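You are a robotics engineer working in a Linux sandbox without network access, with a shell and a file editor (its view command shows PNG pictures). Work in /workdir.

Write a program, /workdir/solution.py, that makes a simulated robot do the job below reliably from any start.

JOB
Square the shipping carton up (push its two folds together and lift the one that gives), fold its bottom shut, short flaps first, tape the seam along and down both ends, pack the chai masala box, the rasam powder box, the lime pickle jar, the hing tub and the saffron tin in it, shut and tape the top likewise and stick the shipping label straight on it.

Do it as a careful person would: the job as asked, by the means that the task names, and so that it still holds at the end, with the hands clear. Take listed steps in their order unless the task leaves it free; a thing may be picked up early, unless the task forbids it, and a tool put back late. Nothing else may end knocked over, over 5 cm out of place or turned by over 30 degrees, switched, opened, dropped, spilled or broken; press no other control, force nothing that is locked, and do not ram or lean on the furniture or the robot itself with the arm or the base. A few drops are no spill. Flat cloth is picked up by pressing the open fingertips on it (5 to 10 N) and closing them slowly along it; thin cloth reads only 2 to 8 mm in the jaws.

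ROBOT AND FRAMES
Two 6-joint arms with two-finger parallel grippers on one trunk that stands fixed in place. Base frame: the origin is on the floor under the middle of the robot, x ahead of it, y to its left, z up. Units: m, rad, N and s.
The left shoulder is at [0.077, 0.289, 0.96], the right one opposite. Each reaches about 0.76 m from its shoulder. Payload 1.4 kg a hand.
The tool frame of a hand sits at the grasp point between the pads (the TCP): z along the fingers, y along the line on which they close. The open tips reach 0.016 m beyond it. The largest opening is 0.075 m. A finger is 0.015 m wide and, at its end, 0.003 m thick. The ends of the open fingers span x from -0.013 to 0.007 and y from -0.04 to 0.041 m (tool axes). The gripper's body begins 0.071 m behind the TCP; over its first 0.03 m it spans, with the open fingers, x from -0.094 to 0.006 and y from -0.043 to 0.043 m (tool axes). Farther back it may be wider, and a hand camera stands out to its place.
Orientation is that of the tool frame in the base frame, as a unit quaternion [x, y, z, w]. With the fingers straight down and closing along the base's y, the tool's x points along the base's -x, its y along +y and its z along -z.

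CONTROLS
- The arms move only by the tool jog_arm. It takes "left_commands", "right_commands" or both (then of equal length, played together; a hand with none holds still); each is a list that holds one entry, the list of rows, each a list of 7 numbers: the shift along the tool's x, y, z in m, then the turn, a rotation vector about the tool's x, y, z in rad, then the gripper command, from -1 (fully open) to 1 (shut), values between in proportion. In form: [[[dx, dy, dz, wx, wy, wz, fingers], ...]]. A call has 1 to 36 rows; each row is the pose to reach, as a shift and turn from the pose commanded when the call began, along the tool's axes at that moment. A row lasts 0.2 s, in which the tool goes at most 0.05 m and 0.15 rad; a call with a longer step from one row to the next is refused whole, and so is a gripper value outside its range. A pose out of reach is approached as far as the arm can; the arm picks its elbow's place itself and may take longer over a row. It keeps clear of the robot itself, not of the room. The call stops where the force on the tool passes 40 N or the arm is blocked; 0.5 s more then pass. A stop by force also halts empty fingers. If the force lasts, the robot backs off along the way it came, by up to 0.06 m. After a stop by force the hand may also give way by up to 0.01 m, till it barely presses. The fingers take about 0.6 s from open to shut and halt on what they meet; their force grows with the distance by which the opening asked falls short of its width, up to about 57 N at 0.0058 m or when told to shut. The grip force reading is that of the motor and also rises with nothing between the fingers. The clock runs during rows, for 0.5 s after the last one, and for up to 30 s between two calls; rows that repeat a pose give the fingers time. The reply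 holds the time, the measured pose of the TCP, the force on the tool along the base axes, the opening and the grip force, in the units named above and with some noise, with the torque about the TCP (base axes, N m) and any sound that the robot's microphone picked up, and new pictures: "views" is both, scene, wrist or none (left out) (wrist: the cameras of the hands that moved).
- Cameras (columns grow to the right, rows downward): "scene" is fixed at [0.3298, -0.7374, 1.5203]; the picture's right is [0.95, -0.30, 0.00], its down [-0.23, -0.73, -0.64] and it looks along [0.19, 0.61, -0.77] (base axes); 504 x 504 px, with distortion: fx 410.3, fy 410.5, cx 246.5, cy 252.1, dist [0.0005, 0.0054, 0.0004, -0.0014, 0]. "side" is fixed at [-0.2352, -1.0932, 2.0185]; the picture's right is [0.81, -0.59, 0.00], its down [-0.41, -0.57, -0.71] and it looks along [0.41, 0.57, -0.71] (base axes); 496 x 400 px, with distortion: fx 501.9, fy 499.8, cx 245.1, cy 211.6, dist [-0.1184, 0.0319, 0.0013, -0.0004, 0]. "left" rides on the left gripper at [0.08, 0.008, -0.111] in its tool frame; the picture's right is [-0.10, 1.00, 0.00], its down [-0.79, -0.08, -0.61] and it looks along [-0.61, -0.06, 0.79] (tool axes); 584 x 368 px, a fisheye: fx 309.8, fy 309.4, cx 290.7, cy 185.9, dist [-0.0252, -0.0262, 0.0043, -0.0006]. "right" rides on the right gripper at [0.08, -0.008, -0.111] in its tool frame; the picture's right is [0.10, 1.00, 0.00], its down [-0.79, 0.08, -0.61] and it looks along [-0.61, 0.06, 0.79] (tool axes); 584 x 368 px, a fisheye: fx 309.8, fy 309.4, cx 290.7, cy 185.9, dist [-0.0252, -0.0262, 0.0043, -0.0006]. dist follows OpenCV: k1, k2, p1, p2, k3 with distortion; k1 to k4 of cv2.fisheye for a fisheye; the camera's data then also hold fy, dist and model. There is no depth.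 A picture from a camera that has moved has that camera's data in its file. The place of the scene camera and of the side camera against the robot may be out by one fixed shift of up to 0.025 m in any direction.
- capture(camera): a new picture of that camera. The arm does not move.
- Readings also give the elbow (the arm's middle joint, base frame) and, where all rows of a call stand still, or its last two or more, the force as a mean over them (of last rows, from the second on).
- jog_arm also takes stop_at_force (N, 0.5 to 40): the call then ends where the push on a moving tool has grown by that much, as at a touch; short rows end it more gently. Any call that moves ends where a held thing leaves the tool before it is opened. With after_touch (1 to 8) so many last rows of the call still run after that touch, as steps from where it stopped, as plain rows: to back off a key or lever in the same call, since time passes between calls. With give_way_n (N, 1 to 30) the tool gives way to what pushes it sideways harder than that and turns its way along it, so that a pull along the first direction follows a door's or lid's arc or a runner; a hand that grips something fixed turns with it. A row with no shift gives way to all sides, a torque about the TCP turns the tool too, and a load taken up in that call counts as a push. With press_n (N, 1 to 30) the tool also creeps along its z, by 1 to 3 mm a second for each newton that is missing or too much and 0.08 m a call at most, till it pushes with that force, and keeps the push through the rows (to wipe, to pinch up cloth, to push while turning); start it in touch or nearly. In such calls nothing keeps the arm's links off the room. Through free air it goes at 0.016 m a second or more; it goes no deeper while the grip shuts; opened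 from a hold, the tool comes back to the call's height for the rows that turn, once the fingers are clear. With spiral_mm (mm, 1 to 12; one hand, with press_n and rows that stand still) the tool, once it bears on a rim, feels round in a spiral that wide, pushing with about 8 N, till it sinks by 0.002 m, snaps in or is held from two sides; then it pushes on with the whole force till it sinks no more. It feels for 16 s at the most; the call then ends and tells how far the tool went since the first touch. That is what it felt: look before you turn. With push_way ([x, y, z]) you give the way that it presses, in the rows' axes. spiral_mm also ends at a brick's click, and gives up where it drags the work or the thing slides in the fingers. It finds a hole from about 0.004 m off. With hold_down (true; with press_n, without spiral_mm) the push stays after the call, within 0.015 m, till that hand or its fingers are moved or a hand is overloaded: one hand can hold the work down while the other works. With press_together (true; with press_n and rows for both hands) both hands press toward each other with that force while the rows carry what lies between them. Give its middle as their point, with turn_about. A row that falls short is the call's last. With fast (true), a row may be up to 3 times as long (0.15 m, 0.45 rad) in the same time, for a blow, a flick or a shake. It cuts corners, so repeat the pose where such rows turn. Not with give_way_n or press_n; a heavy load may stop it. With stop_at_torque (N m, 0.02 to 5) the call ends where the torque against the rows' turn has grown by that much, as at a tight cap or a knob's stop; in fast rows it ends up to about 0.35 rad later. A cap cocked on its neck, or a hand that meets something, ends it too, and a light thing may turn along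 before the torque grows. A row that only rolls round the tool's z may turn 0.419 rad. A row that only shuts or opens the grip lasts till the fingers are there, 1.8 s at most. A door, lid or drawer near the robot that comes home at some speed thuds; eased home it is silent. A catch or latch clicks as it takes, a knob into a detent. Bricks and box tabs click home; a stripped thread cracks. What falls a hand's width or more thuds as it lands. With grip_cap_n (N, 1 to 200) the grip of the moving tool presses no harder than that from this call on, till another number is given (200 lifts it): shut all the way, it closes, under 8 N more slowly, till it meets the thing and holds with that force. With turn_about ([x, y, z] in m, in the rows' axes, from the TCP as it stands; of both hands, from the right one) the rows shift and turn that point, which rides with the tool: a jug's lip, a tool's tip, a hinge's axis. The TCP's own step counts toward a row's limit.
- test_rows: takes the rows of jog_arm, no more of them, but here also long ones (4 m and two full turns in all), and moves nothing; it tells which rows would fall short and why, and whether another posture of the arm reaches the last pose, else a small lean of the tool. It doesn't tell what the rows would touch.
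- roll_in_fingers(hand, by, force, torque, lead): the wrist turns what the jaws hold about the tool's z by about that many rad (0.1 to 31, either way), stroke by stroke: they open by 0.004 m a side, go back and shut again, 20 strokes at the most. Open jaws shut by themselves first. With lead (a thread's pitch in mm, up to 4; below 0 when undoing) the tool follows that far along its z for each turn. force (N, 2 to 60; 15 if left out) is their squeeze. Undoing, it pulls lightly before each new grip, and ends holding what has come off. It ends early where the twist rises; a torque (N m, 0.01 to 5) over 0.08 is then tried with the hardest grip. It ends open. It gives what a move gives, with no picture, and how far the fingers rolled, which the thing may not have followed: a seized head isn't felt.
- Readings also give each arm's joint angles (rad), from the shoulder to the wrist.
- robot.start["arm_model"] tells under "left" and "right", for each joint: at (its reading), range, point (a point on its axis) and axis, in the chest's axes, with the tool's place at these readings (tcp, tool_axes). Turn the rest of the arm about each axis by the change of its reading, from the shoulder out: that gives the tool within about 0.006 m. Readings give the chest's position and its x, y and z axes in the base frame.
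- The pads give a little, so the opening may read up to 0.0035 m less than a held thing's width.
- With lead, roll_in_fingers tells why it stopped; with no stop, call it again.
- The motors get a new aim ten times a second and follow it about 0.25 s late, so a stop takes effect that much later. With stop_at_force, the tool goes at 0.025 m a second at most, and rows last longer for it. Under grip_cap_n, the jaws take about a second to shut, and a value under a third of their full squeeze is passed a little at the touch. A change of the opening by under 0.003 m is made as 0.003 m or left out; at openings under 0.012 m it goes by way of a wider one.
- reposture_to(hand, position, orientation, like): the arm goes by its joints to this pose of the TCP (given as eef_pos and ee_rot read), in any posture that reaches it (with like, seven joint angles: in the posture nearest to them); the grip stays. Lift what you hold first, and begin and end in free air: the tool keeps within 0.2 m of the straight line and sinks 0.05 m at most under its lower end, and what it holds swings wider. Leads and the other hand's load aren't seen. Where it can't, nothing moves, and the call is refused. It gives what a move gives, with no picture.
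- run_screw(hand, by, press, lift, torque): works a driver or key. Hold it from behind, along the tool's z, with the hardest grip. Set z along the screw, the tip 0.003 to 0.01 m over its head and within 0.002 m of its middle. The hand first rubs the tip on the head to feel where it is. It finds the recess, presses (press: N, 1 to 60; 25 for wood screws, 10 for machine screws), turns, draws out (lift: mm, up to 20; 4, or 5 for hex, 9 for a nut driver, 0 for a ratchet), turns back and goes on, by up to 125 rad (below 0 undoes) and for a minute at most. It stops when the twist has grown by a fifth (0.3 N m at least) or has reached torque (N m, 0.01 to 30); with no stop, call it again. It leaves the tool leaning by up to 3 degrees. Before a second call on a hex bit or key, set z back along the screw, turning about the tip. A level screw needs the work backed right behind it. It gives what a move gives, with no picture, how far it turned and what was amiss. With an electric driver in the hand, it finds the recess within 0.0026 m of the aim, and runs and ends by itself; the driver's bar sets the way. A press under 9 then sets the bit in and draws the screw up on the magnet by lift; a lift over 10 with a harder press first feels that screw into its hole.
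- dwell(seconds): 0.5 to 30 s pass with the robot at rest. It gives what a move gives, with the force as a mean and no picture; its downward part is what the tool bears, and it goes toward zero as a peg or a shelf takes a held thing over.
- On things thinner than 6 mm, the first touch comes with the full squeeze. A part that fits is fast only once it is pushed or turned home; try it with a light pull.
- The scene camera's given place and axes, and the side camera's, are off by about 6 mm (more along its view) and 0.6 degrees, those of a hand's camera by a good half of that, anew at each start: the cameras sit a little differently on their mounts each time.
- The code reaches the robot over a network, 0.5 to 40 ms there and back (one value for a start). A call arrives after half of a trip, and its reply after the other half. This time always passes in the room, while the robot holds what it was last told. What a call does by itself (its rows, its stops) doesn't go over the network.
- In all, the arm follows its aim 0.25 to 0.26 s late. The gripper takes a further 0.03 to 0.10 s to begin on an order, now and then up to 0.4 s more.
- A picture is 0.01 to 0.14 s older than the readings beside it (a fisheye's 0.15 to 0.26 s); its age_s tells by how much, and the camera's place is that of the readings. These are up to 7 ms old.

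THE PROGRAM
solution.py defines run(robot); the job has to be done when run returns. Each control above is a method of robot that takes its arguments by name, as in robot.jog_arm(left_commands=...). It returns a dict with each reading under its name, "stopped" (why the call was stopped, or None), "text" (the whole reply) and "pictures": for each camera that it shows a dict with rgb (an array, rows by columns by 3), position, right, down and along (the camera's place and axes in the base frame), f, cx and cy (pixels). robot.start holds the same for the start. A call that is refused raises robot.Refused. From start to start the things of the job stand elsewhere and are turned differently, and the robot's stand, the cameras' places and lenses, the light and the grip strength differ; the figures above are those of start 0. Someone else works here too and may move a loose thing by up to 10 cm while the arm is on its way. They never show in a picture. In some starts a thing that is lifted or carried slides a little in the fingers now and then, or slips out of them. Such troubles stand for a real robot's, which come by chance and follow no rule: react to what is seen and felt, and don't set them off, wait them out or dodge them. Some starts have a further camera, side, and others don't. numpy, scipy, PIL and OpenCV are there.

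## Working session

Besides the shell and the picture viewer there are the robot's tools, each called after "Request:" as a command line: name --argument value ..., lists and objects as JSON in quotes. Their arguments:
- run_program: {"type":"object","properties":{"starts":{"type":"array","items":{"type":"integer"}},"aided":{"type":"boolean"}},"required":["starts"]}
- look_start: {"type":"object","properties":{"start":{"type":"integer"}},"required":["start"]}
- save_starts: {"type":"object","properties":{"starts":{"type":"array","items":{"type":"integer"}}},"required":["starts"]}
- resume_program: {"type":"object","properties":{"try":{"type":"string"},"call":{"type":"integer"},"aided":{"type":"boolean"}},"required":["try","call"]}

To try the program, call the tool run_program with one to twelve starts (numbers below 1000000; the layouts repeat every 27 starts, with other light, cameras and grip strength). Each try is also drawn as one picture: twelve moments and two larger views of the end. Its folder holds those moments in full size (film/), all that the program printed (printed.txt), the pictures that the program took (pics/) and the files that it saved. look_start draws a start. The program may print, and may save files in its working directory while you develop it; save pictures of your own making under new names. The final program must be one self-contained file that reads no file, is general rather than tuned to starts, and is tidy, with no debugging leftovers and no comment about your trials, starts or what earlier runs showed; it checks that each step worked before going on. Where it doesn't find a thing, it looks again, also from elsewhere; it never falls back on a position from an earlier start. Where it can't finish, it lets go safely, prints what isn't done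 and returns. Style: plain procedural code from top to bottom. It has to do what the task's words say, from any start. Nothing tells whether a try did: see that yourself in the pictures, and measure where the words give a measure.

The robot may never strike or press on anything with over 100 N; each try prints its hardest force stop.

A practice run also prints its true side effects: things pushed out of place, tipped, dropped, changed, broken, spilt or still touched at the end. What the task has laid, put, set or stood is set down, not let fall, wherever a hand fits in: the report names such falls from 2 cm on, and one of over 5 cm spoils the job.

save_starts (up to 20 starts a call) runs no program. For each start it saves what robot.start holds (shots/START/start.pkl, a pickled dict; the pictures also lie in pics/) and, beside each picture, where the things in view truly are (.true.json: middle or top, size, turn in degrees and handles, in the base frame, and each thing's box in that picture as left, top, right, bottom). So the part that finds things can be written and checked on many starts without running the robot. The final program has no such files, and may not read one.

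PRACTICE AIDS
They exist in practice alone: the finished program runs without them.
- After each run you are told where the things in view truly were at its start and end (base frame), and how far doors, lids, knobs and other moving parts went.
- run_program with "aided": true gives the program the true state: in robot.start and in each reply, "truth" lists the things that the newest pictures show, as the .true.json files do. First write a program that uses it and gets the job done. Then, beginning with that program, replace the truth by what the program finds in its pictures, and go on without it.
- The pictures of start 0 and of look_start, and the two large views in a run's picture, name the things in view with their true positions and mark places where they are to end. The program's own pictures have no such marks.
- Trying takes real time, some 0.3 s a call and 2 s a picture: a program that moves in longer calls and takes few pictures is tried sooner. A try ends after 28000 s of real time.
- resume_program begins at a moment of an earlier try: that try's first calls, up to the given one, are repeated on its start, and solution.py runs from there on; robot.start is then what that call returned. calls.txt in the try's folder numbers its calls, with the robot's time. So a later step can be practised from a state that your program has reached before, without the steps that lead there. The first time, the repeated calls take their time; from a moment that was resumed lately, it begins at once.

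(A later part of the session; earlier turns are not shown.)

```bash
cd /workdir; cat src/seal.py src/pack.py src/job.py src/fold.py
```

```text
from fold import *


# The tape sticks only near the seam; these shifts across it are tried in turn.
SEARCH = V(0, 0.011, -0.011, 0.022, -0.022)
# How far the roller goes down the end walls, and the places along the seam at which the tape is looked for.
LEG, TRACK = 0.04, np.r_[-0.158, -0.146, -0.134, np.linspace(-0.11, 0.11, 19), 0.134, 0.146, 0.158]


def roller_pose(box, u, z, pitch, along=0.0, down=0.0, v=0.0):
    """The right hand's pose with the gun's roller over the seam, nose down by some degrees, and its push."""
    A = rot(Z, box[1])
    R = A @ rot(X, deg(pitch)) @ np.column_stack([-Y, Z, -X])
    return spot(box, v, u, z) + R @ (G.grasp[0] - ROLLER), R @ G.grasp[1], 1.0, A @ V(0, along, -down)


def roller_at(box):
    """Where the roller is by the arm's readings: across, along and above the carton."""
    return (fingertip('right') - box[0]) @ rot(Z, box[1])


def rips(ways, **kw):
    """Moves the hands slowly; returns whether tape was heard to come off the roll."""
    G.heard = ''
    go(ways, **{'step': 0.008, 'turn': 0.08, **kw})
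    return 'rip' in G.heard


def tack():
    """Tapes the right half of the seam while the left hand holds the long flaps down."""
    box = (G.box.c, G.box.psi)
    for v in SEARCH:
        def at(u, z, *push):
            return roller_pose(box, u, z, 85, *push, v=v)
        travel({'right': at(-0.1, 0.05)}, pace=0.08)
        settle('right')
        G.spy.gun('tack')  # dev
        stuck = rips({'right': [at(-0.1, 0.016), at(-0.1, 0.014, 0, 5), at(-0.1, 0.014, 0, 10), at(-0.1, 0.014, 0, 10), at(-0.085, 0.014, 2, 10)]})
        G.spy.gun('tack pressed')  # dev
        stuck = stuck and rips({'right': [at(-0.01, 0.014, 2, 10)]})
        u = -0.01 if stuck else -0.085
        go({'right': [at(u, 0.014, 0, 4), at(u, 0.02), at(u - 0.01, 0.06), at(-0.1, 0.09), at(-0.17, 0.06)]}, step=0.02)
        if stuck:
            go({'left': [hold_pose(box, 0.002, 5), hold_pose(box, 0.004), hold_pose(box, 0.06)]}, step=0.015)
            see_box('left', free=('far', 'near'))
            if min(G.box.flaps['far'], G.box.flaps['near']) < 70:
                raise Trouble('the tape did not hold the flaps')
            set_box(far=90, near=90)
            return True
    raise Trouble('the tape would not stick')


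def end_pose(box, v=0.0, gap=0.0, push=0.0, up=0.0):
    """The left hand's shut fingertips on the left end wall."""
    A = rot(Z, box[1])
    return (*tip(spot(box, v, LONG / 2 + 0.005 + gap, up - 0.032), A @ lean(-90, 45, -90)), 1.0, -A @ Y * push)


def gun_clamp(box, off, gap=0.0, push=0.0, up=0.0):
    """The shut carton between the left fingertips and the gun's roller, which are off its middle so as to turn it."""
    return {'left': end_pose(box, off, gap, push, up), 'right': roller_pose(box, -0.134 - gap, up - 0.04, 85, push, v=-off)}


def finger_clamp(box, off, gap=0.0, push=0.0, up=0.0):
    """The open carton between both hands' fingertips."""
    return {h: clamp_pose(h, spot(box, SIDE[h] * off, 0, up - 0.045), box[1], 85, gap, push) for h in HANDS}


def taping_turn(x):
    """The carton's turn at which the gun reaches both its ends, by how far out it stands."""
    return deg(46 + 200 * (x - 0.43))


def slide_box(clamp, turn=lambda x: 0.0):
    """Slides the carton to the work place and turns it."""
    for attempt in range(4):
        c, psi, goal = G.box.c, G.box.psi, turn(G.work[0])
        if np.abs(c[:2] - G.work).max() < 0.015 + 0.008 * attempt * (2 - G.box.legs) and abs(psi - turn(c[0])) < deg(4 + attempt):
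            return
        off = -0.008 * np.sign(goal - psi) * (abs(goal - psi) > deg(8))

        def at(k, *a):
            return clamp((c + (V(*G.work, c[2]) - c) * k, psi + (goal - psi) * k), off, *a)
        travel(at(0, 0.03), grip=1.0, pace=0.08)
        together([at(0), at(0, 0, 2), at(0, 0, 3.5)], step=0.008)
        together([at(k, 0, 3.5) for k in (0.2, 0.4, 0.6, 0.8, 1, 1)], step=0.012, turn=0.07)
        make_good(at(1, 0, 3.5))
        together([at(1), at(1, 0.025), at(1, 0.03, 0, 0.05)], step=0.015)
        set_box(c=G.work, psi=goal)
        see_box(*(h for h in HANDS if not G.load[h]))


def brace_pose(box, gap=0.0, down=0.0, along=0.0):
    """The left hand astride the far edge, with one pad on the top."""
    R = rot(Z, box[1]) @ lean(-135, 42, -90)
    return spot(box, 0.058, 0.02, 0.002 + gap) - R @ V(0, -0.0375, 0.016), R, -1.0, rot(Z, box[1]) @ V(0, along, -down)


def roll_wall(box, s, start, end, pitch, guess):
    """Rolls over the left (1) or right (-1) end wall, farther to the side each time till the tape sticks. Returns where across it did, or None."""
    for side in guess + SEARCH:
        def at(u, z, push, trim=np.zeros(3)):
            return {'right': roller_pose(box, s * u, z + trim[2], pitch, -s * push, v=side + trim[0]), 'left': brace_pose(box, 0, 18, s * push * 0.35)}
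        together([at(0.143, start, 0)], step=0.012)
        settle('right', tol=0.004)
        G.heard, trim = '', np.zeros(3)
        together([at(0.134, start, push) for push in (1, 3.5, 6)], step=0.006)
        for z in (start, end):
            together([at(0.134, z, 8, trim)] * 2, step=0.006)
            G.spy.gun('leg')  # dev
            off = V(side, 0, z) - roller_at(box) * (1, 0, 1)
            if np.abs(off).max() > 0.004:
                trim = np.clip(trim + off, -0.012, 0.012)
                together([at(0.134, z, 8, trim)] * 2, step=0.004)
                G.spy.gun('leg trimmed')  # dev
        firm = s * roller_at(box)[1] > 0.105
        together([at(0.134, end, 4, trim), at(0.136, end, 0), at(0.144, end, 0)], step=0.008)
        if not firm:
            break
        if 'rip' in G.heard:
            return side
    return None


def roll_top(box, side):
    """Takes the tape over the right edge, along the seam and over the left edge; returns whether it came off the roll all the way."""
    def at(*a, trim=0.0):
        return roller_pose(box, *a, v=side + trim)
    go({'right': [at(-0.142, 0.033, 76)]}, step=0.012)
    settle('right', tol=0.004)
    go({'right': [at(-0.098, 0.033, 75), at(-0.094, 0.014, 74), at(-0.094, 0.014, 74, 0, 5), at(-0.094, 0.014, 74, 0, 9)]}, step=0.008)
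    trim = 0.0
    for u, pitch in ((-0.03, 68), (0.04, 57), (0.116, 42)):
        G.spy.gun('top')  # dev
        trim = np.clip(trim + 0.7 * (side - roller_at(box)[0]), -0.012, 0.012)
        if roller_at(box)[2] < 0.002 or not rips({'right': [at(u, 0.014, pitch, 1, 9, trim=trim)]}):
            return False
    go({'right': [at(0.116, 0.014, 42, 0, 4, trim=trim), at(0.118, 0.022, 40), at(0.147, 0.022, 40)]}, step=0.008)
    return True


def strip():
    """One strip of tape up the right end, along the seam and down the left end, while the left hand holds the carton. Returns whether it is down."""
    box = (G.box.c, G.box.psi)

    def at(*a):
        return roller_pose(box, *a)
    travel({'left': brace_pose(box, 0.03)}, grip=-1.0)
    settle('left')
    G.point['left'] = V(0, -0.0375, 0.016)
    go({'left': [brace_pose(box, 0.002)] + [brace_pose(box, 0, down) for down in (6, 12, 18, 18)]}, step=0.01)
    travel({'right': at(-0.155, -LEG, 84)}, pace=0.08)
    side = roll_wall(box, -1, -LEG, -0.012, 84, 0.0)
    laid = side is not None and roll_top(box, 1.3 * side) and roll_wall(box, 1, -0.012, -LEG, 40, 1.3 * side) is not None
    u = roller_at(box)[1]
    u, pitch = u + 0.012 * np.sign(u), np.interp(u, (-0.14, 0.14), (80, 48))
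    go({'right': [(*aim('right'), 1.0, 0 * Z), at(u, max(-0.03, roller_at(box)[2] + 0.01), pitch), at(u, 0.09, max(70, pitch))]}, step=0.015)
    go({'left': [brace_pose(box, 0, 12), brace_pose(box, 0, 6), brace_pose(box), brace_pose(box, 0.04)]}, step=0.02)
    unload('left')
    travel({'left': LOOKOUT['left']})
    go({'right': [at(min(u, 0), 0.07, 70), at(-0.17, 0.06, 70)]}, step=0.025)
    see_box('left')
    log('   laid', laid, ''.join(' +-'[k] for k in tape_seen(np.arange(-0.19, 0.191, 0.01))), ''.join(' +-'[k] for k in tape_seen(TRACK)))  # dev
    return laid and (tape_seen(TRACK) < 0).sum() < 2


def seal():
    """Tapes the seam that is on top; for that the carton is turned so that the gun reaches both ends."""
    def work():
        fetch_gun()
        if not tacked:
            tacked.append(tack())
        if not any(laid):
            slide_box(gun_clamp, taping_turn)
            laid.append(strip())
        if any(laid) and G.box.legs:
            slide_box(gun_clamp)
        lay_gun(G.rack)
    tacked, laid = [], []
    for _ in range(3):
        with_gun(work)
        if any(laid):
            return
    raise Trouble('the tape is not down all along')


def clamp_pose(h, p, psi, turn, gap=0.0, squeeze=0.0):
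    """Shut fingertips on an end wall, on an axis through p that the carton can swing round; the hand is turned about that axis."""
    A, s = rot(Z, psi), SIDE[h]
    R = A @ rot(Y, deg(turn - (60 if h == 'left' else 75))) @ lean(-90 * s, *((55 - turn / 8, 0) if h == 'left' else (45, 180)))
    return (*tip(p + A @ Y * s * (0.128 + gap), R), 1.0, -s * squeeze * A @ Y)


def flip():
    """Turns the carton over: held near its open end, it swings round as it is lifted, and is set down on its taped bottom."""
    def at(p, psi, *a):
        return {h: clamp_pose(h, p, psi, *a) for h in HANDS}

    def over(dx, z, *a):
        return at(V(G.work[0] + dx, G.work[1], TABLE + z), 0.0, *a)
    box = see_box(*HANDS)
    for across, high in ((-0.012, 0.089), (-0.01, 0.096), (-0.016, 0.092)):
        p = V(*spot(box, across, 0, 0)[:2], TABLE + high)
        travel(at(p, box[1], 0, 0.026), grip=1.0)
        settle(*HANDS)
        together([at(p, box[1], 0, 0, squeeze) for squeeze in (0, 2, 5, 10, 10)], step=0.008)
        log('   clamp', *(((fingertip(h) - p) * 1000).round() for h in HANDS))  # dev
        together([over(-0.012, 0.14, 0, 0, 10)] + [over(-0.012, 0.175, turn, 0, 10) for turn in (0, 0, 0, 0, 0, 0, 45, 45, 85, 85, 85)], step=0.008)
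        together([over(-0.012, 0.135, 85, 0, 10), over(0.008, 0.118, 85, 0, 10), over(0.02, 0.097, 85, 0, 10)], step=0.008)
        together([over(0.02, 0.097, 85, 0, 5), over(0.02, 0.097, 85), over(0.02, 0.11, 85, 0.03)], step=0.008)
        set_box(c=G.work, psi=0.0, skew=0.0, legs=False, **dict.fromkeys(SIDES, 0))
        box = see_box(*HANDS)
        log('   legs', tape_seen(V(-0.215, -0.205, -0.195, 0.195, 0.205, 0.215)))  # dev
        if G.box.sure > 0.9 and tape_seen(V(-0.215, -0.205, -0.195, 0.195, 0.205, 0.215)).sum() > 0:
            return slide_box(finger_clamp)
    raise Trouble('the carton did not come to stand on its bottom')


from seal import *

# Places in the carton, in the order they are filled: across, along it by the hand's tilt, and the goods that go there.
FAR_END, NEAR_END = {45: -0.086, 41: -0.086, 49: -0.086}, {18: 0.066, 13: 0.074, 8: 0.078, 24: 0.056, 30: 0.043}
SLOTS = [(0.032, FAR_END, ('saffron tin', 'hing tub')), (-0.03, FAR_END, ('saffron tin', 'hing tub')), (0.0, {30: -0.033, 26: -0.03, 34: -0.036, 38: -0.04}, ('lime pickle jar',)),
         (0.03, NEAR_END, ('chai masala box', 'rasam powder box')), (-0.03, NEAR_END, ('chai masala box', 'rasam powder box'))]


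def way_in(name, v, u, turn, tilt):
    """The left hand's way down into the open carton with one of the goods, as steep as its reach allows."""
    box = (G.box.c, G.box.psi)
    p = spot(box, v, u, TABLE + 0.012 + GOODS[name][2] - 0.012 - box[0][2])
    middle = rot(Z, box[1]) @ V(-0.6 * v, np.clip(u, -0.07, 0.07) - u, 0)

    def steep(p):
        return p, lean(turn, next((t for t in range(tilt, 76, 2) if solve('left', p, lean(turn, t))[1] > 0.2), 76))
    return [steep(p + middle + Z * 0.2), steep(p + middle + Z * 0.11), (p + middle * 0.7 + Z * 0.05, lean(turn, tilt)), (p, lean(turn, tilt))]


def pack_one(name, v, tilts):
    """Puts one of the goods at a place in the carton; returns whether it could be taken for that."""
    def ease(turn, tilt, width):
        return merit('left', way_in(name, v, tilts[tilt], turn, tilt)[1:], (), ('table', name), width + 0.012)

    def choose(x):
        ways = {}
        for grasp in grasps(name, x, tilts, True):
            ways.setdefault(grasp[2], grasp)
        turns = math.degrees(G.box.psi) - 90 + V(0, 5, -5, 10, -10, 15, -15, 20)
        best = max(((min(ease(turn, g[2], g[3]), g[0] + 0.005), turn, g) for g in ways.values() for turn in turns), key=lambda e: e[0], default=None)
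        if best: log('   slot', name, round(best[0], 3), round(best[1]), np.round(best[2], 3))  # dev
        G.turn_in = best and best[1]
        return best and best[2]

    def ways():
        way = way_in(name, v, tilts[G.carried[2]], G.turn_in, G.carried[2])
        return way, way[-2::-1]
    return bring(name, choose, ways)


def pack():
    """Packs the goods, the far end of the carton first."""
    left, G.needed = list(GOODS), np.zeros((0, 4))
    for v, tilts, kinds in SLOTS:
        recheck(left)
        names, moved = [name for name in kinds if name in left], []
        while not (done := next((name for name in names if pack_one(name, v, tilts)), None)):
            others = sorted(set(left) - set(names), key=lambda name: np.linalg.norm((G.at[name] - G.at[names[0]])[:2]))
            moved.append(next((name for name in names + others if name not in moved and park(name, tilts if name in names else ())), None))
            if moved[-1] is None:
                raise Trouble(f'the {names[0]} cannot be reached')
        left.remove(done)
        see_box('right')
    for name in GOODS:
        del G.blocks[name]


def laying_pose(way, u, z, tilt=72, grip=1.0):
    """The left hand's pose with the label's free end over the far long flap; way is (turn against the label, tilt, roll) of its pinch."""
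    return tip(spot((G.box.c, G.box.psi), 0.042, u, z), lean(math.degrees(G.box.psi) - 90 + way[0], tilt, way[2]), grip)


def take_label():
    """Pinches the label's free end and draws it off the feeder; returns the way it is held."""
    for _ in range(4):
        x = G.at['label']

        def at(way, back, up, grip=1.0):
            return tip(placed(x, V(-0.037 - back, 0, 0.075 + up)), lean(math.degrees(x[2]) + way[0], *way[1:]), grip)

        def ease(way):
            poses = [at(way, 0, 0), at(way, 0.05, 0), at(way, 0.09, 0.09), laying_pose(way, 0.02, 0.085, 76), laying_pose(way, 0.14, 0.04)]
            return merit('left', poses, ('feeder', 'label'), (), 0.024) - 3e-4 * abs(way[0])
        way = max(((twist, tilt, roll) for twist in (0, -10, 10, -20, 20, -30) for tilt in (78, 70) for roll in (90, -90)), key=ease)
        travel({'left': at(way, 0.05, 0.004)}, grip=0.35)
        settle('left')
        seen = find_label([snap(n) for n in ('left', *G.watchers)], (x[0] - 0.02, x[0] + 0.02, x[1] - 0.02, x[1] + 0.02))
        if seen is not None and np.linalg.norm((seen - x)[:2]) < 0.02:
            go({'left': [at(way, 0, 0, 0.35)]}, step=0.008)
            settle('left')
            fingers('left', 1.0)
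            log('   pinch label', way, G.r['left_width'], G.r['left_grasp_force'])  # dev
            if pinched('left'):
                go({'left': [at(way, 0.02, 0.012)]}, step=0.005)
                go({'left': [at(way, 0.06, 0.04), at(way, 0.09, 0.09)]}, step=0.01)
                del G.blocks['label']
                return way
            go({'left': [at(way, 0, 0, 0.35), at(way, 0.05, 0.004, 0.35)]}, step=0.012)
        find('label')
    raise Trouble('the label could not be taken')


def stick_label():
    """Lays the label lengthwise on the far long flap and dabs it down."""
    box = see_box(*HANDS)
    find('label')
    way = take_label()

    def at(*a, **kw):
        return laying_pose(way, *a, **kw)

    def dab(u, z, down=0.0, v=0.042):
        return (*tip(spot(box, v, u, z), rot(Z, box[1]) @ lean(-10, 25, -80)), 1.0, -Z * down)
    G.held['left'] = np.array([(0, 0.05 * np.sign(way[2]), 0.09, 0.04)])
    travel({'left': at(0.05, 0.1, 76)})
    unload('left')
    go({'left': [at(0.02, 0.085, 76)]}, step=0.015)
    settle('left')
    go({'left': [at(0.02, 0.055, 76), at(0.028, 0.04, 76), at(0.035, 0.022, 74), at(0.037, 0.01)]}, step=0.008)
    travel({'right': dab(-0.04, 0.05)}, grip=1.0)
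    settle('right')
    go({'right': [dab(-0.04, 0.002), dab(-0.04, 0.002, 8), dab(-0.04, 0.002, 8)]}, step=0.008)
    go({'left': [at(0.037, 0.012, grip=0.75)] * 3 + [at(0.055, 0.014, grip=0.75), at(0.08, 0.018, grip=0.75)]}, step=0.005)
    go({'left': [at(0.14, 0.04, grip=0.75)]}, step=0.015)
    go({'right': [dab(-0.04, 0.002, 3), dab(-0.04, 0.02)]})
    travel({'left': LOOKOUT['left']}, grip=-1.0)
    for u in (-0.015, 0.015, 0.042):
        go({'right': [dab(u, 0.02), dab(u, 0.002), dab(u, 0.002, 7), dab(u, 0.002, 7), dab(u, 0.002, 2), dab(u, 0.02)]}, step=0.012)
    go({'right': [dab(0.042, 0.06)]})
    see_box(*HANDS)  # dev
    G.spy.label()  # dev
from pack import *


def work_zone(work):
    """The room that the standing carton and the left hand need round a place."""
    c = V(*work, TABLE + 2 * RIM)
    poses = [clamp_pose('left', V(work[0] + dx, work[1], TABLE + z), 0.0, turn, 0.03) for dx, z, turn in ((-0.012, 0.089, 0), (0.02, 0.097, 85))]
    poses += [end_pose((c, deg(turn)), 0, 0.03) for turn in (0, 25, 48)]
    return room_for(poses, np.array([spot((c, deg(turn)), v, u, -0.07) for turn in (-5, 10, 25, 40, 52) for v in np.linspace(-0.085, 0.085, 5) for u in np.linspace(-0.12, 0.12, 7)]))


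def choose_places():
    """Where the carton is opened and where it is worked on, clear of the label feeder, and where the gun waits."""
    def clear(zone, enough):
        return min(enough, gaps(zone[:, :3], zone[:, 3], [G.blocks['feeder'], G.blocks['label']]).min())

    def rack_ease(x):
        return min(gun_ease(x, WORK_GRASP), gun_ease(x, gun_grasp(15, False)), x[1] - G.table[2] - 0.08, G.bench[1] - 0.335 - x[1])
    benches = [V(max(x, G.table[0] + 0.115), y) for y in np.arange(-0.22, -0.321, -0.02) for x in (0.47, 0.445, 0.42)]
    G.bench = max(benches, key=lambda place: clear(opening(V(*place, 0))[1], 0.018))
    works = [V(max(x, G.table[0] + 0.105), y) for y in np.arange(-0.14, -0.181, -0.01) for x in (0.44, 0.425, 0.41)]
    G.work = max(works, key=lambda place: clear(work_zone(place), 0.005))
    log('   clear', clear(opening(V(*G.bench, 0))[1], 1), clear(work_zone(G.work), 1))  # dev
    G.rack = max((V(x, y, deg(turn)) for y in (-0.61, -0.63, -0.59, -0.65, -0.67) for x in (0.46, 0.43) for turn in (30, 25)), key=rack_ease)
    log('   places', G.bench, G.work, G.rack, np.round(G.table, 3))  # dev


def prepare():
    """Calibrates, looks round, and clears the gun and the goods out of the way."""
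    G.flat = calibrate()
    G.blocks['carton'] = block((*G.flat[:2], TABLE + 0.007), G.flat[2], (0.272, 0.41, 0.014))
    survey()
    choose_places()
    G.home = move_gun(G.rack)
    clear_away(work_zone(G.work))


def shut_bottom():
    crease_short()
    fold_short()
    fold_far()
    fold_near()


def shut_top():
    see_box(*HANDS)
    fold_short()
    fold_far()
    fold_near()


def tidy():
    if G.home is not None:
        move_gun(G.home)
    travel(LOOKOUT, grip=-1.0)


STEPS = [('clearing the table', prepare), ('squaring the carton up', square_up), ('standing it up', stand_up), ('folding its bottom shut', shut_bottom),
         ('taping the bottom', seal), ('turning it over', flip), ('packing', pack), ('folding its top shut', shut_top),
         ('taping the top', seal), ('sticking the label on', stick_label), ('putting the tape gun back', tidy)]


def let_go():
    """Ends all pushing, sets down what the hands carry, puts the gun back and draws the hands clear."""
    def leave(h):
        p, R = aim(h)
        grip = G.grip[h] if G.load[h] else min(G.grip[h], 0.0)
        go({h: [(p, R, grip, 0 * Z), (p, R), (p + Z * 0.04 - R[:, 2] * 0.02, R)]}, step=0.012)
    for step in (lambda: leave('right'), lambda: leave('left'), lambda: G.load['right'] and lay_gun(G.rack), set_aside, tidy):
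        try:
            step()
        except Exception as trouble:
            print(f'While letting go: {trouble}.')


def run(robot):
    begin(robot)
    for i, (name, step) in enumerate(STEPS):
        try:
            step()
        except Exception as trouble:
            print(f'Stopped while {name}: {trouble}. Not done: {", ".join(name for name, _ in STEPS[i:])}.')
            let_go()
            return
    print('The carton is packed, taped and labelled.')
from erect import *

# The edge of the hand's body that is farthest from the fingers' axis, in the tool's frame.
BAR = V(-0.104, 0, -0.063)


def spot(box, v, u, z):
    """A point by the middle of a carton's rim: v across, u along it to the left, z up."""
    return box[0] + rot(Z, box[1]) @ V(v, u, z)


def flap_pose(box, name, tilt, off, bend, ahead=0.0, grip=1.0, down=0.0, skew=0.0, deep=0.055):
    """Fingers astride an upper flap, off from its middle toward the hand; the flap is bent inward, and the hand by some degrees more."""
    hinge, n, _ = sides(*box, skew)[name]
    axis = np.cross(n, Z)
    way = axis * np.sign(axis @ rot(Z, box[1]) @ (X if name in HANDS else -Y))
    R = rot(axis, deg(bend + ahead)) @ lean(math.degrees(math.atan2(way[1], way[0])), tilt)
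    return (*tip(hinge - way * off + rot(axis, deg(bend)) @ Z * deep, R), grip, -Z * down)


def pinch_flap(h, name, tilt, off, ahead=0.0, wide=-0.6, free=()):
    """Takes an upper flap between the fingers; returns the carton's place."""
    for _ in range(3):
        box, bend = (G.box.c, G.box.psi), G.box.flaps[name]

        def at(share, grip, **kw):
            return flap_pose(box, name, tilt, off, bend, ahead * share, grip, skew=G.box.skew, **kw)
        travel({h: at(1, wide, deep=0.115)}, grip=wide)
        go({h: [at(1, wide), at(0.7, 0.2), at(0.3, 0.7), at(0, 1.0), at(0, 1.0)]}, step=0.012, turn=0.08)
        if G.r[h + '_grasp_force'] < 30:
            fingers(h, 0.7)
            fingers(h, 1.0)
        log('   pinch', name, G.r[h + '_width'], G.r[h + '_grasp_force'], (lag(h) * 1000).round())  # dev
        if pinched(h) and G.r[h + '_width'] < 0.006:
            return box
        go({h: [at(0, wide), at(1, wide, deep=0.115)]}, step=0.015)
        see_box(h, free=(*free, name))
    raise Trouble(f'the {name} flap could not be taken')


def crease_short():
    """Bends the short flaps of the loose tube one by one; held down by them, it is pulled square and to its place."""
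    for name, ahead, tilt in (('right', 0, 28), ('left', 15, 30)):
        c, _ = pinch_flap('right', name, tilt, 0.0, ahead, -1.0, ('skew',))
        box, skew = (V(*G.work, c[2]), 0.0), G.box.skew

        def at(bend, ahead, share, **kw):
            return flap_pose(box, name, tilt, 0.0, bend, ahead, skew=skew * share, **kw)
        go({'right': [at(0, 0, 1, down=-1), at(0, 0, 1, down=3), at(5, 10, 0.8, down=5), at(20, 14, 0.4, down=6), at(35, 14, 0, down=6), at(45, 14, 0, down=6),
                      at(25, 0, 0, down=1), at(22, 0, 0, grip=0.0), at(22, 0, 0, grip=0.0, deep=0.125)]}, step=0.01, turn=0.08)
        set_box(c=box[0], psi=0.0, skew=0.0, **{name: 25})
        see_box(*HANDS, free=('skew', name))


def short_pose(h, box, bend, torque=0.0, gap=0.0):
    """Shut fingertips that push a short flap inward."""
    A, s, a = rot(Z, box[1]), SIDE[h], deg(bend)
    n, up = V(0, s * math.cos(a), math.sin(a)), V(0, -s * math.sin(a), math.cos(a))
    R = A @ (lean(-90, 52) @ rot(X, deg(-8)) if h == 'left' else rot(Y, deg(-4)) @ lean(90, 42, 180))
    return (*tip(spot(box, *(V(0.007, s * LONG / 2, -CARD) + up * 0.057 + n * (0.006 + gap))), R), 1.0, -A @ n * torque / 0.057)


def bar_pose(box, up, u, v, tilt, down=0.0, back=2):
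    """The right hand upside down, so that the edge of its body bears on flaps like a bar; at a tilt of 41 the fingertips are as low."""
    R = rot(Z, box[1]) @ rot(Y, deg(-back)) @ lean(90, tilt, 180)
    return spot(box, v, u, up) - R @ BAR, R, 1.0, -Z * down


def fold_short():
    """Folds both short flaps at once; in the end the right hand lies across them."""
    box, first = (G.box.c, G.box.psi), min(G.box.flaps[h] for h in HANDS)

    def at(*a, **kw):
        return {h: short_pose(h, box, *a, **kw) for h in HANDS}

    def bar(up, u, down=0.0):
        return bar_pose(box, up, u, -0.022, 42, down, 5)
    torque = 0.25 if first < 15 else 0.15
    travel(at(first, gap=0.04), grip=1.0)
    together([at(first), at(first + 7, torque * 0.6), at(first + 17, torque), at(first + 30, torque), *(at(bend, 0.16) for bend in (60, 75, 90, 100) if bend > first + 30)], step=0.012)
    log('   short', *((lag(h) * 1000).round() for h in HANDS))  # dev
    go({'right': [at(80, 0.05)['right'], at(60)['right'], at(45, gap=0.02)['right'], bar(0.085, -0.19), bar(0.072, -0.08)]}, step=0.02)
    G.point['right'] = BAR
    settle('right')
    go({'right': [bar(0.047, -0.077), bar(0.025, -0.069, 1.5), bar(0.005, -0.064, 2.5), bar(-0.007, -0.063, 3)]}, step=0.008)
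    log('   bar', (lag('right') * 1000).round())  # dev
    G.point['right'] = (BAR + Z * 0.016) / 2
    together([{'left': e['left'], 'right': bar(-0.007, -0.063, down)} for e, down in ((at(92, 0.1), 3.5), (at(80), 4.5), (at(60, gap=0.02), 4.5))], step=0.012)
    log('   bridge', (lag('right') * 1000).round())  # dev
    set_box(left=90, right=90)
    see_box('left')


def hold_pose(box, up, down=0.0, v=0.0):
    """The left hand's open fingertips, one on each long flap."""
    return (*tip(spot(box, v, 0.085, up), rot(Z, box[1]) @ lean(-90, 54)), -1.0, -Z * down)


def leave_flap():
    p, R = aim('left')
    go({'left': [(p, R, 0.65, 0 * Z), (p, R), (p, R), (p + rot(Z, G.box.psi) @ V(0, 0.06, 0.012), R)]}, step=0.012)


def fold_far():
    """Bends the far flap over the short ones, which it then keeps down, and lets the right hand press it flat."""
    held = box = pinch_flap('left', 'far', 70, 0.09)

    def far(bend, ahead, down):
        return flap_pose(held, 'far', 70, 0.09, bend, ahead, down=down)

    def bar(up, v, down=0.0):
        return bar_pose(box, up, -0.085, v, 54, down)
    go({'left': [far(0, 0, 4), far(5, 6, 6), far(20, 8, 6), far(40, 5, 5)]}, step=0.01, turn=0.08)
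    log('   far 40', (lag('left') * 1000).round())  # dev
    go({'right': [bar_pose(box, 0.03, -0.063, -0.022, 42, 0, 5), bar_pose(box, 0.085, -0.075, -0.022, 46, 0, 5)]}, step=0.012)
    G.point['right'] = BAR
    go({'left': [far(55, 2, 4), far(64, 0, 4)], 'right': [bar(0.085, 0), bar(0.07, 0.05)]}, step=0.01, turn=0.08)
    set_box(far=64)
    box = see_box(close=('right',))
    go({'right': [bar(0.055, 0.061)]}, step=0.012)
    settle('right')
    go({'right': [bar(0.035, 0.061, 1), bar(0.028, 0.06, 3)]}, step=0.012)
    leave_flap()
    go({'right': [bar(0.012, 0.057, 5), bar(0.002, 0.056, 7), bar(0.002, 0.056, 10), bar(0.002, 0.056, 13)]}, step=0.008)
    log('   far shut', (lag('right') * 1000).round())  # dev
    set_box(far=90)
    see_box('left', close=('right',))


def fold_near():
    """Creases the near flap and sweeps it flat; in the end the left hand holds both long flaps down."""
    box = pinch_flap('left', 'near', 78, 0.09)

    def near(bend, ahead, down):
        return flap_pose(box, 'near', 78, 0.09, bend, ahead, down=down)

    def sweeping(bend, down):
        return hold_pose(box, 0.003 + 0.055 * math.cos(deg(bend)), down, 0.055 * math.sin(deg(bend)) - 0.05)
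    go({'left': [near(5, 6, 3), near(20, 8, 4), near(50, 5, 4), near(64, 0, 4), near(40, 0, 0)]}, step=0.01, turn=0.08)
    leave_flap()
    set_box(near=35)
    travel({'left': hold_pose(box, 0.11, 0, -0.042)}, grip=-1.0)
    go({'left': [sweeping(*e) for e in ((10, 0), (30, 0), (45, 1), (60, 2), (75, 3), (90, 4), (90, 8), (90, 12))]}, step=0.01)
    log('   held', (lag('left') * 1000).round())  # dev
    p, R = aim('right')
    go({'right': [(p, R, 1.0, -Z * 5), (p + Z * 0.01, R, 1.0, 0 * Z), (p + Z * 0.08, R)]}, step=0.012)
    unload('right')
    set_box(near=90)
    see_box('right')
    if lag('left')[2] > 0.008:
        raise Trouble('the long flaps are not down')
```

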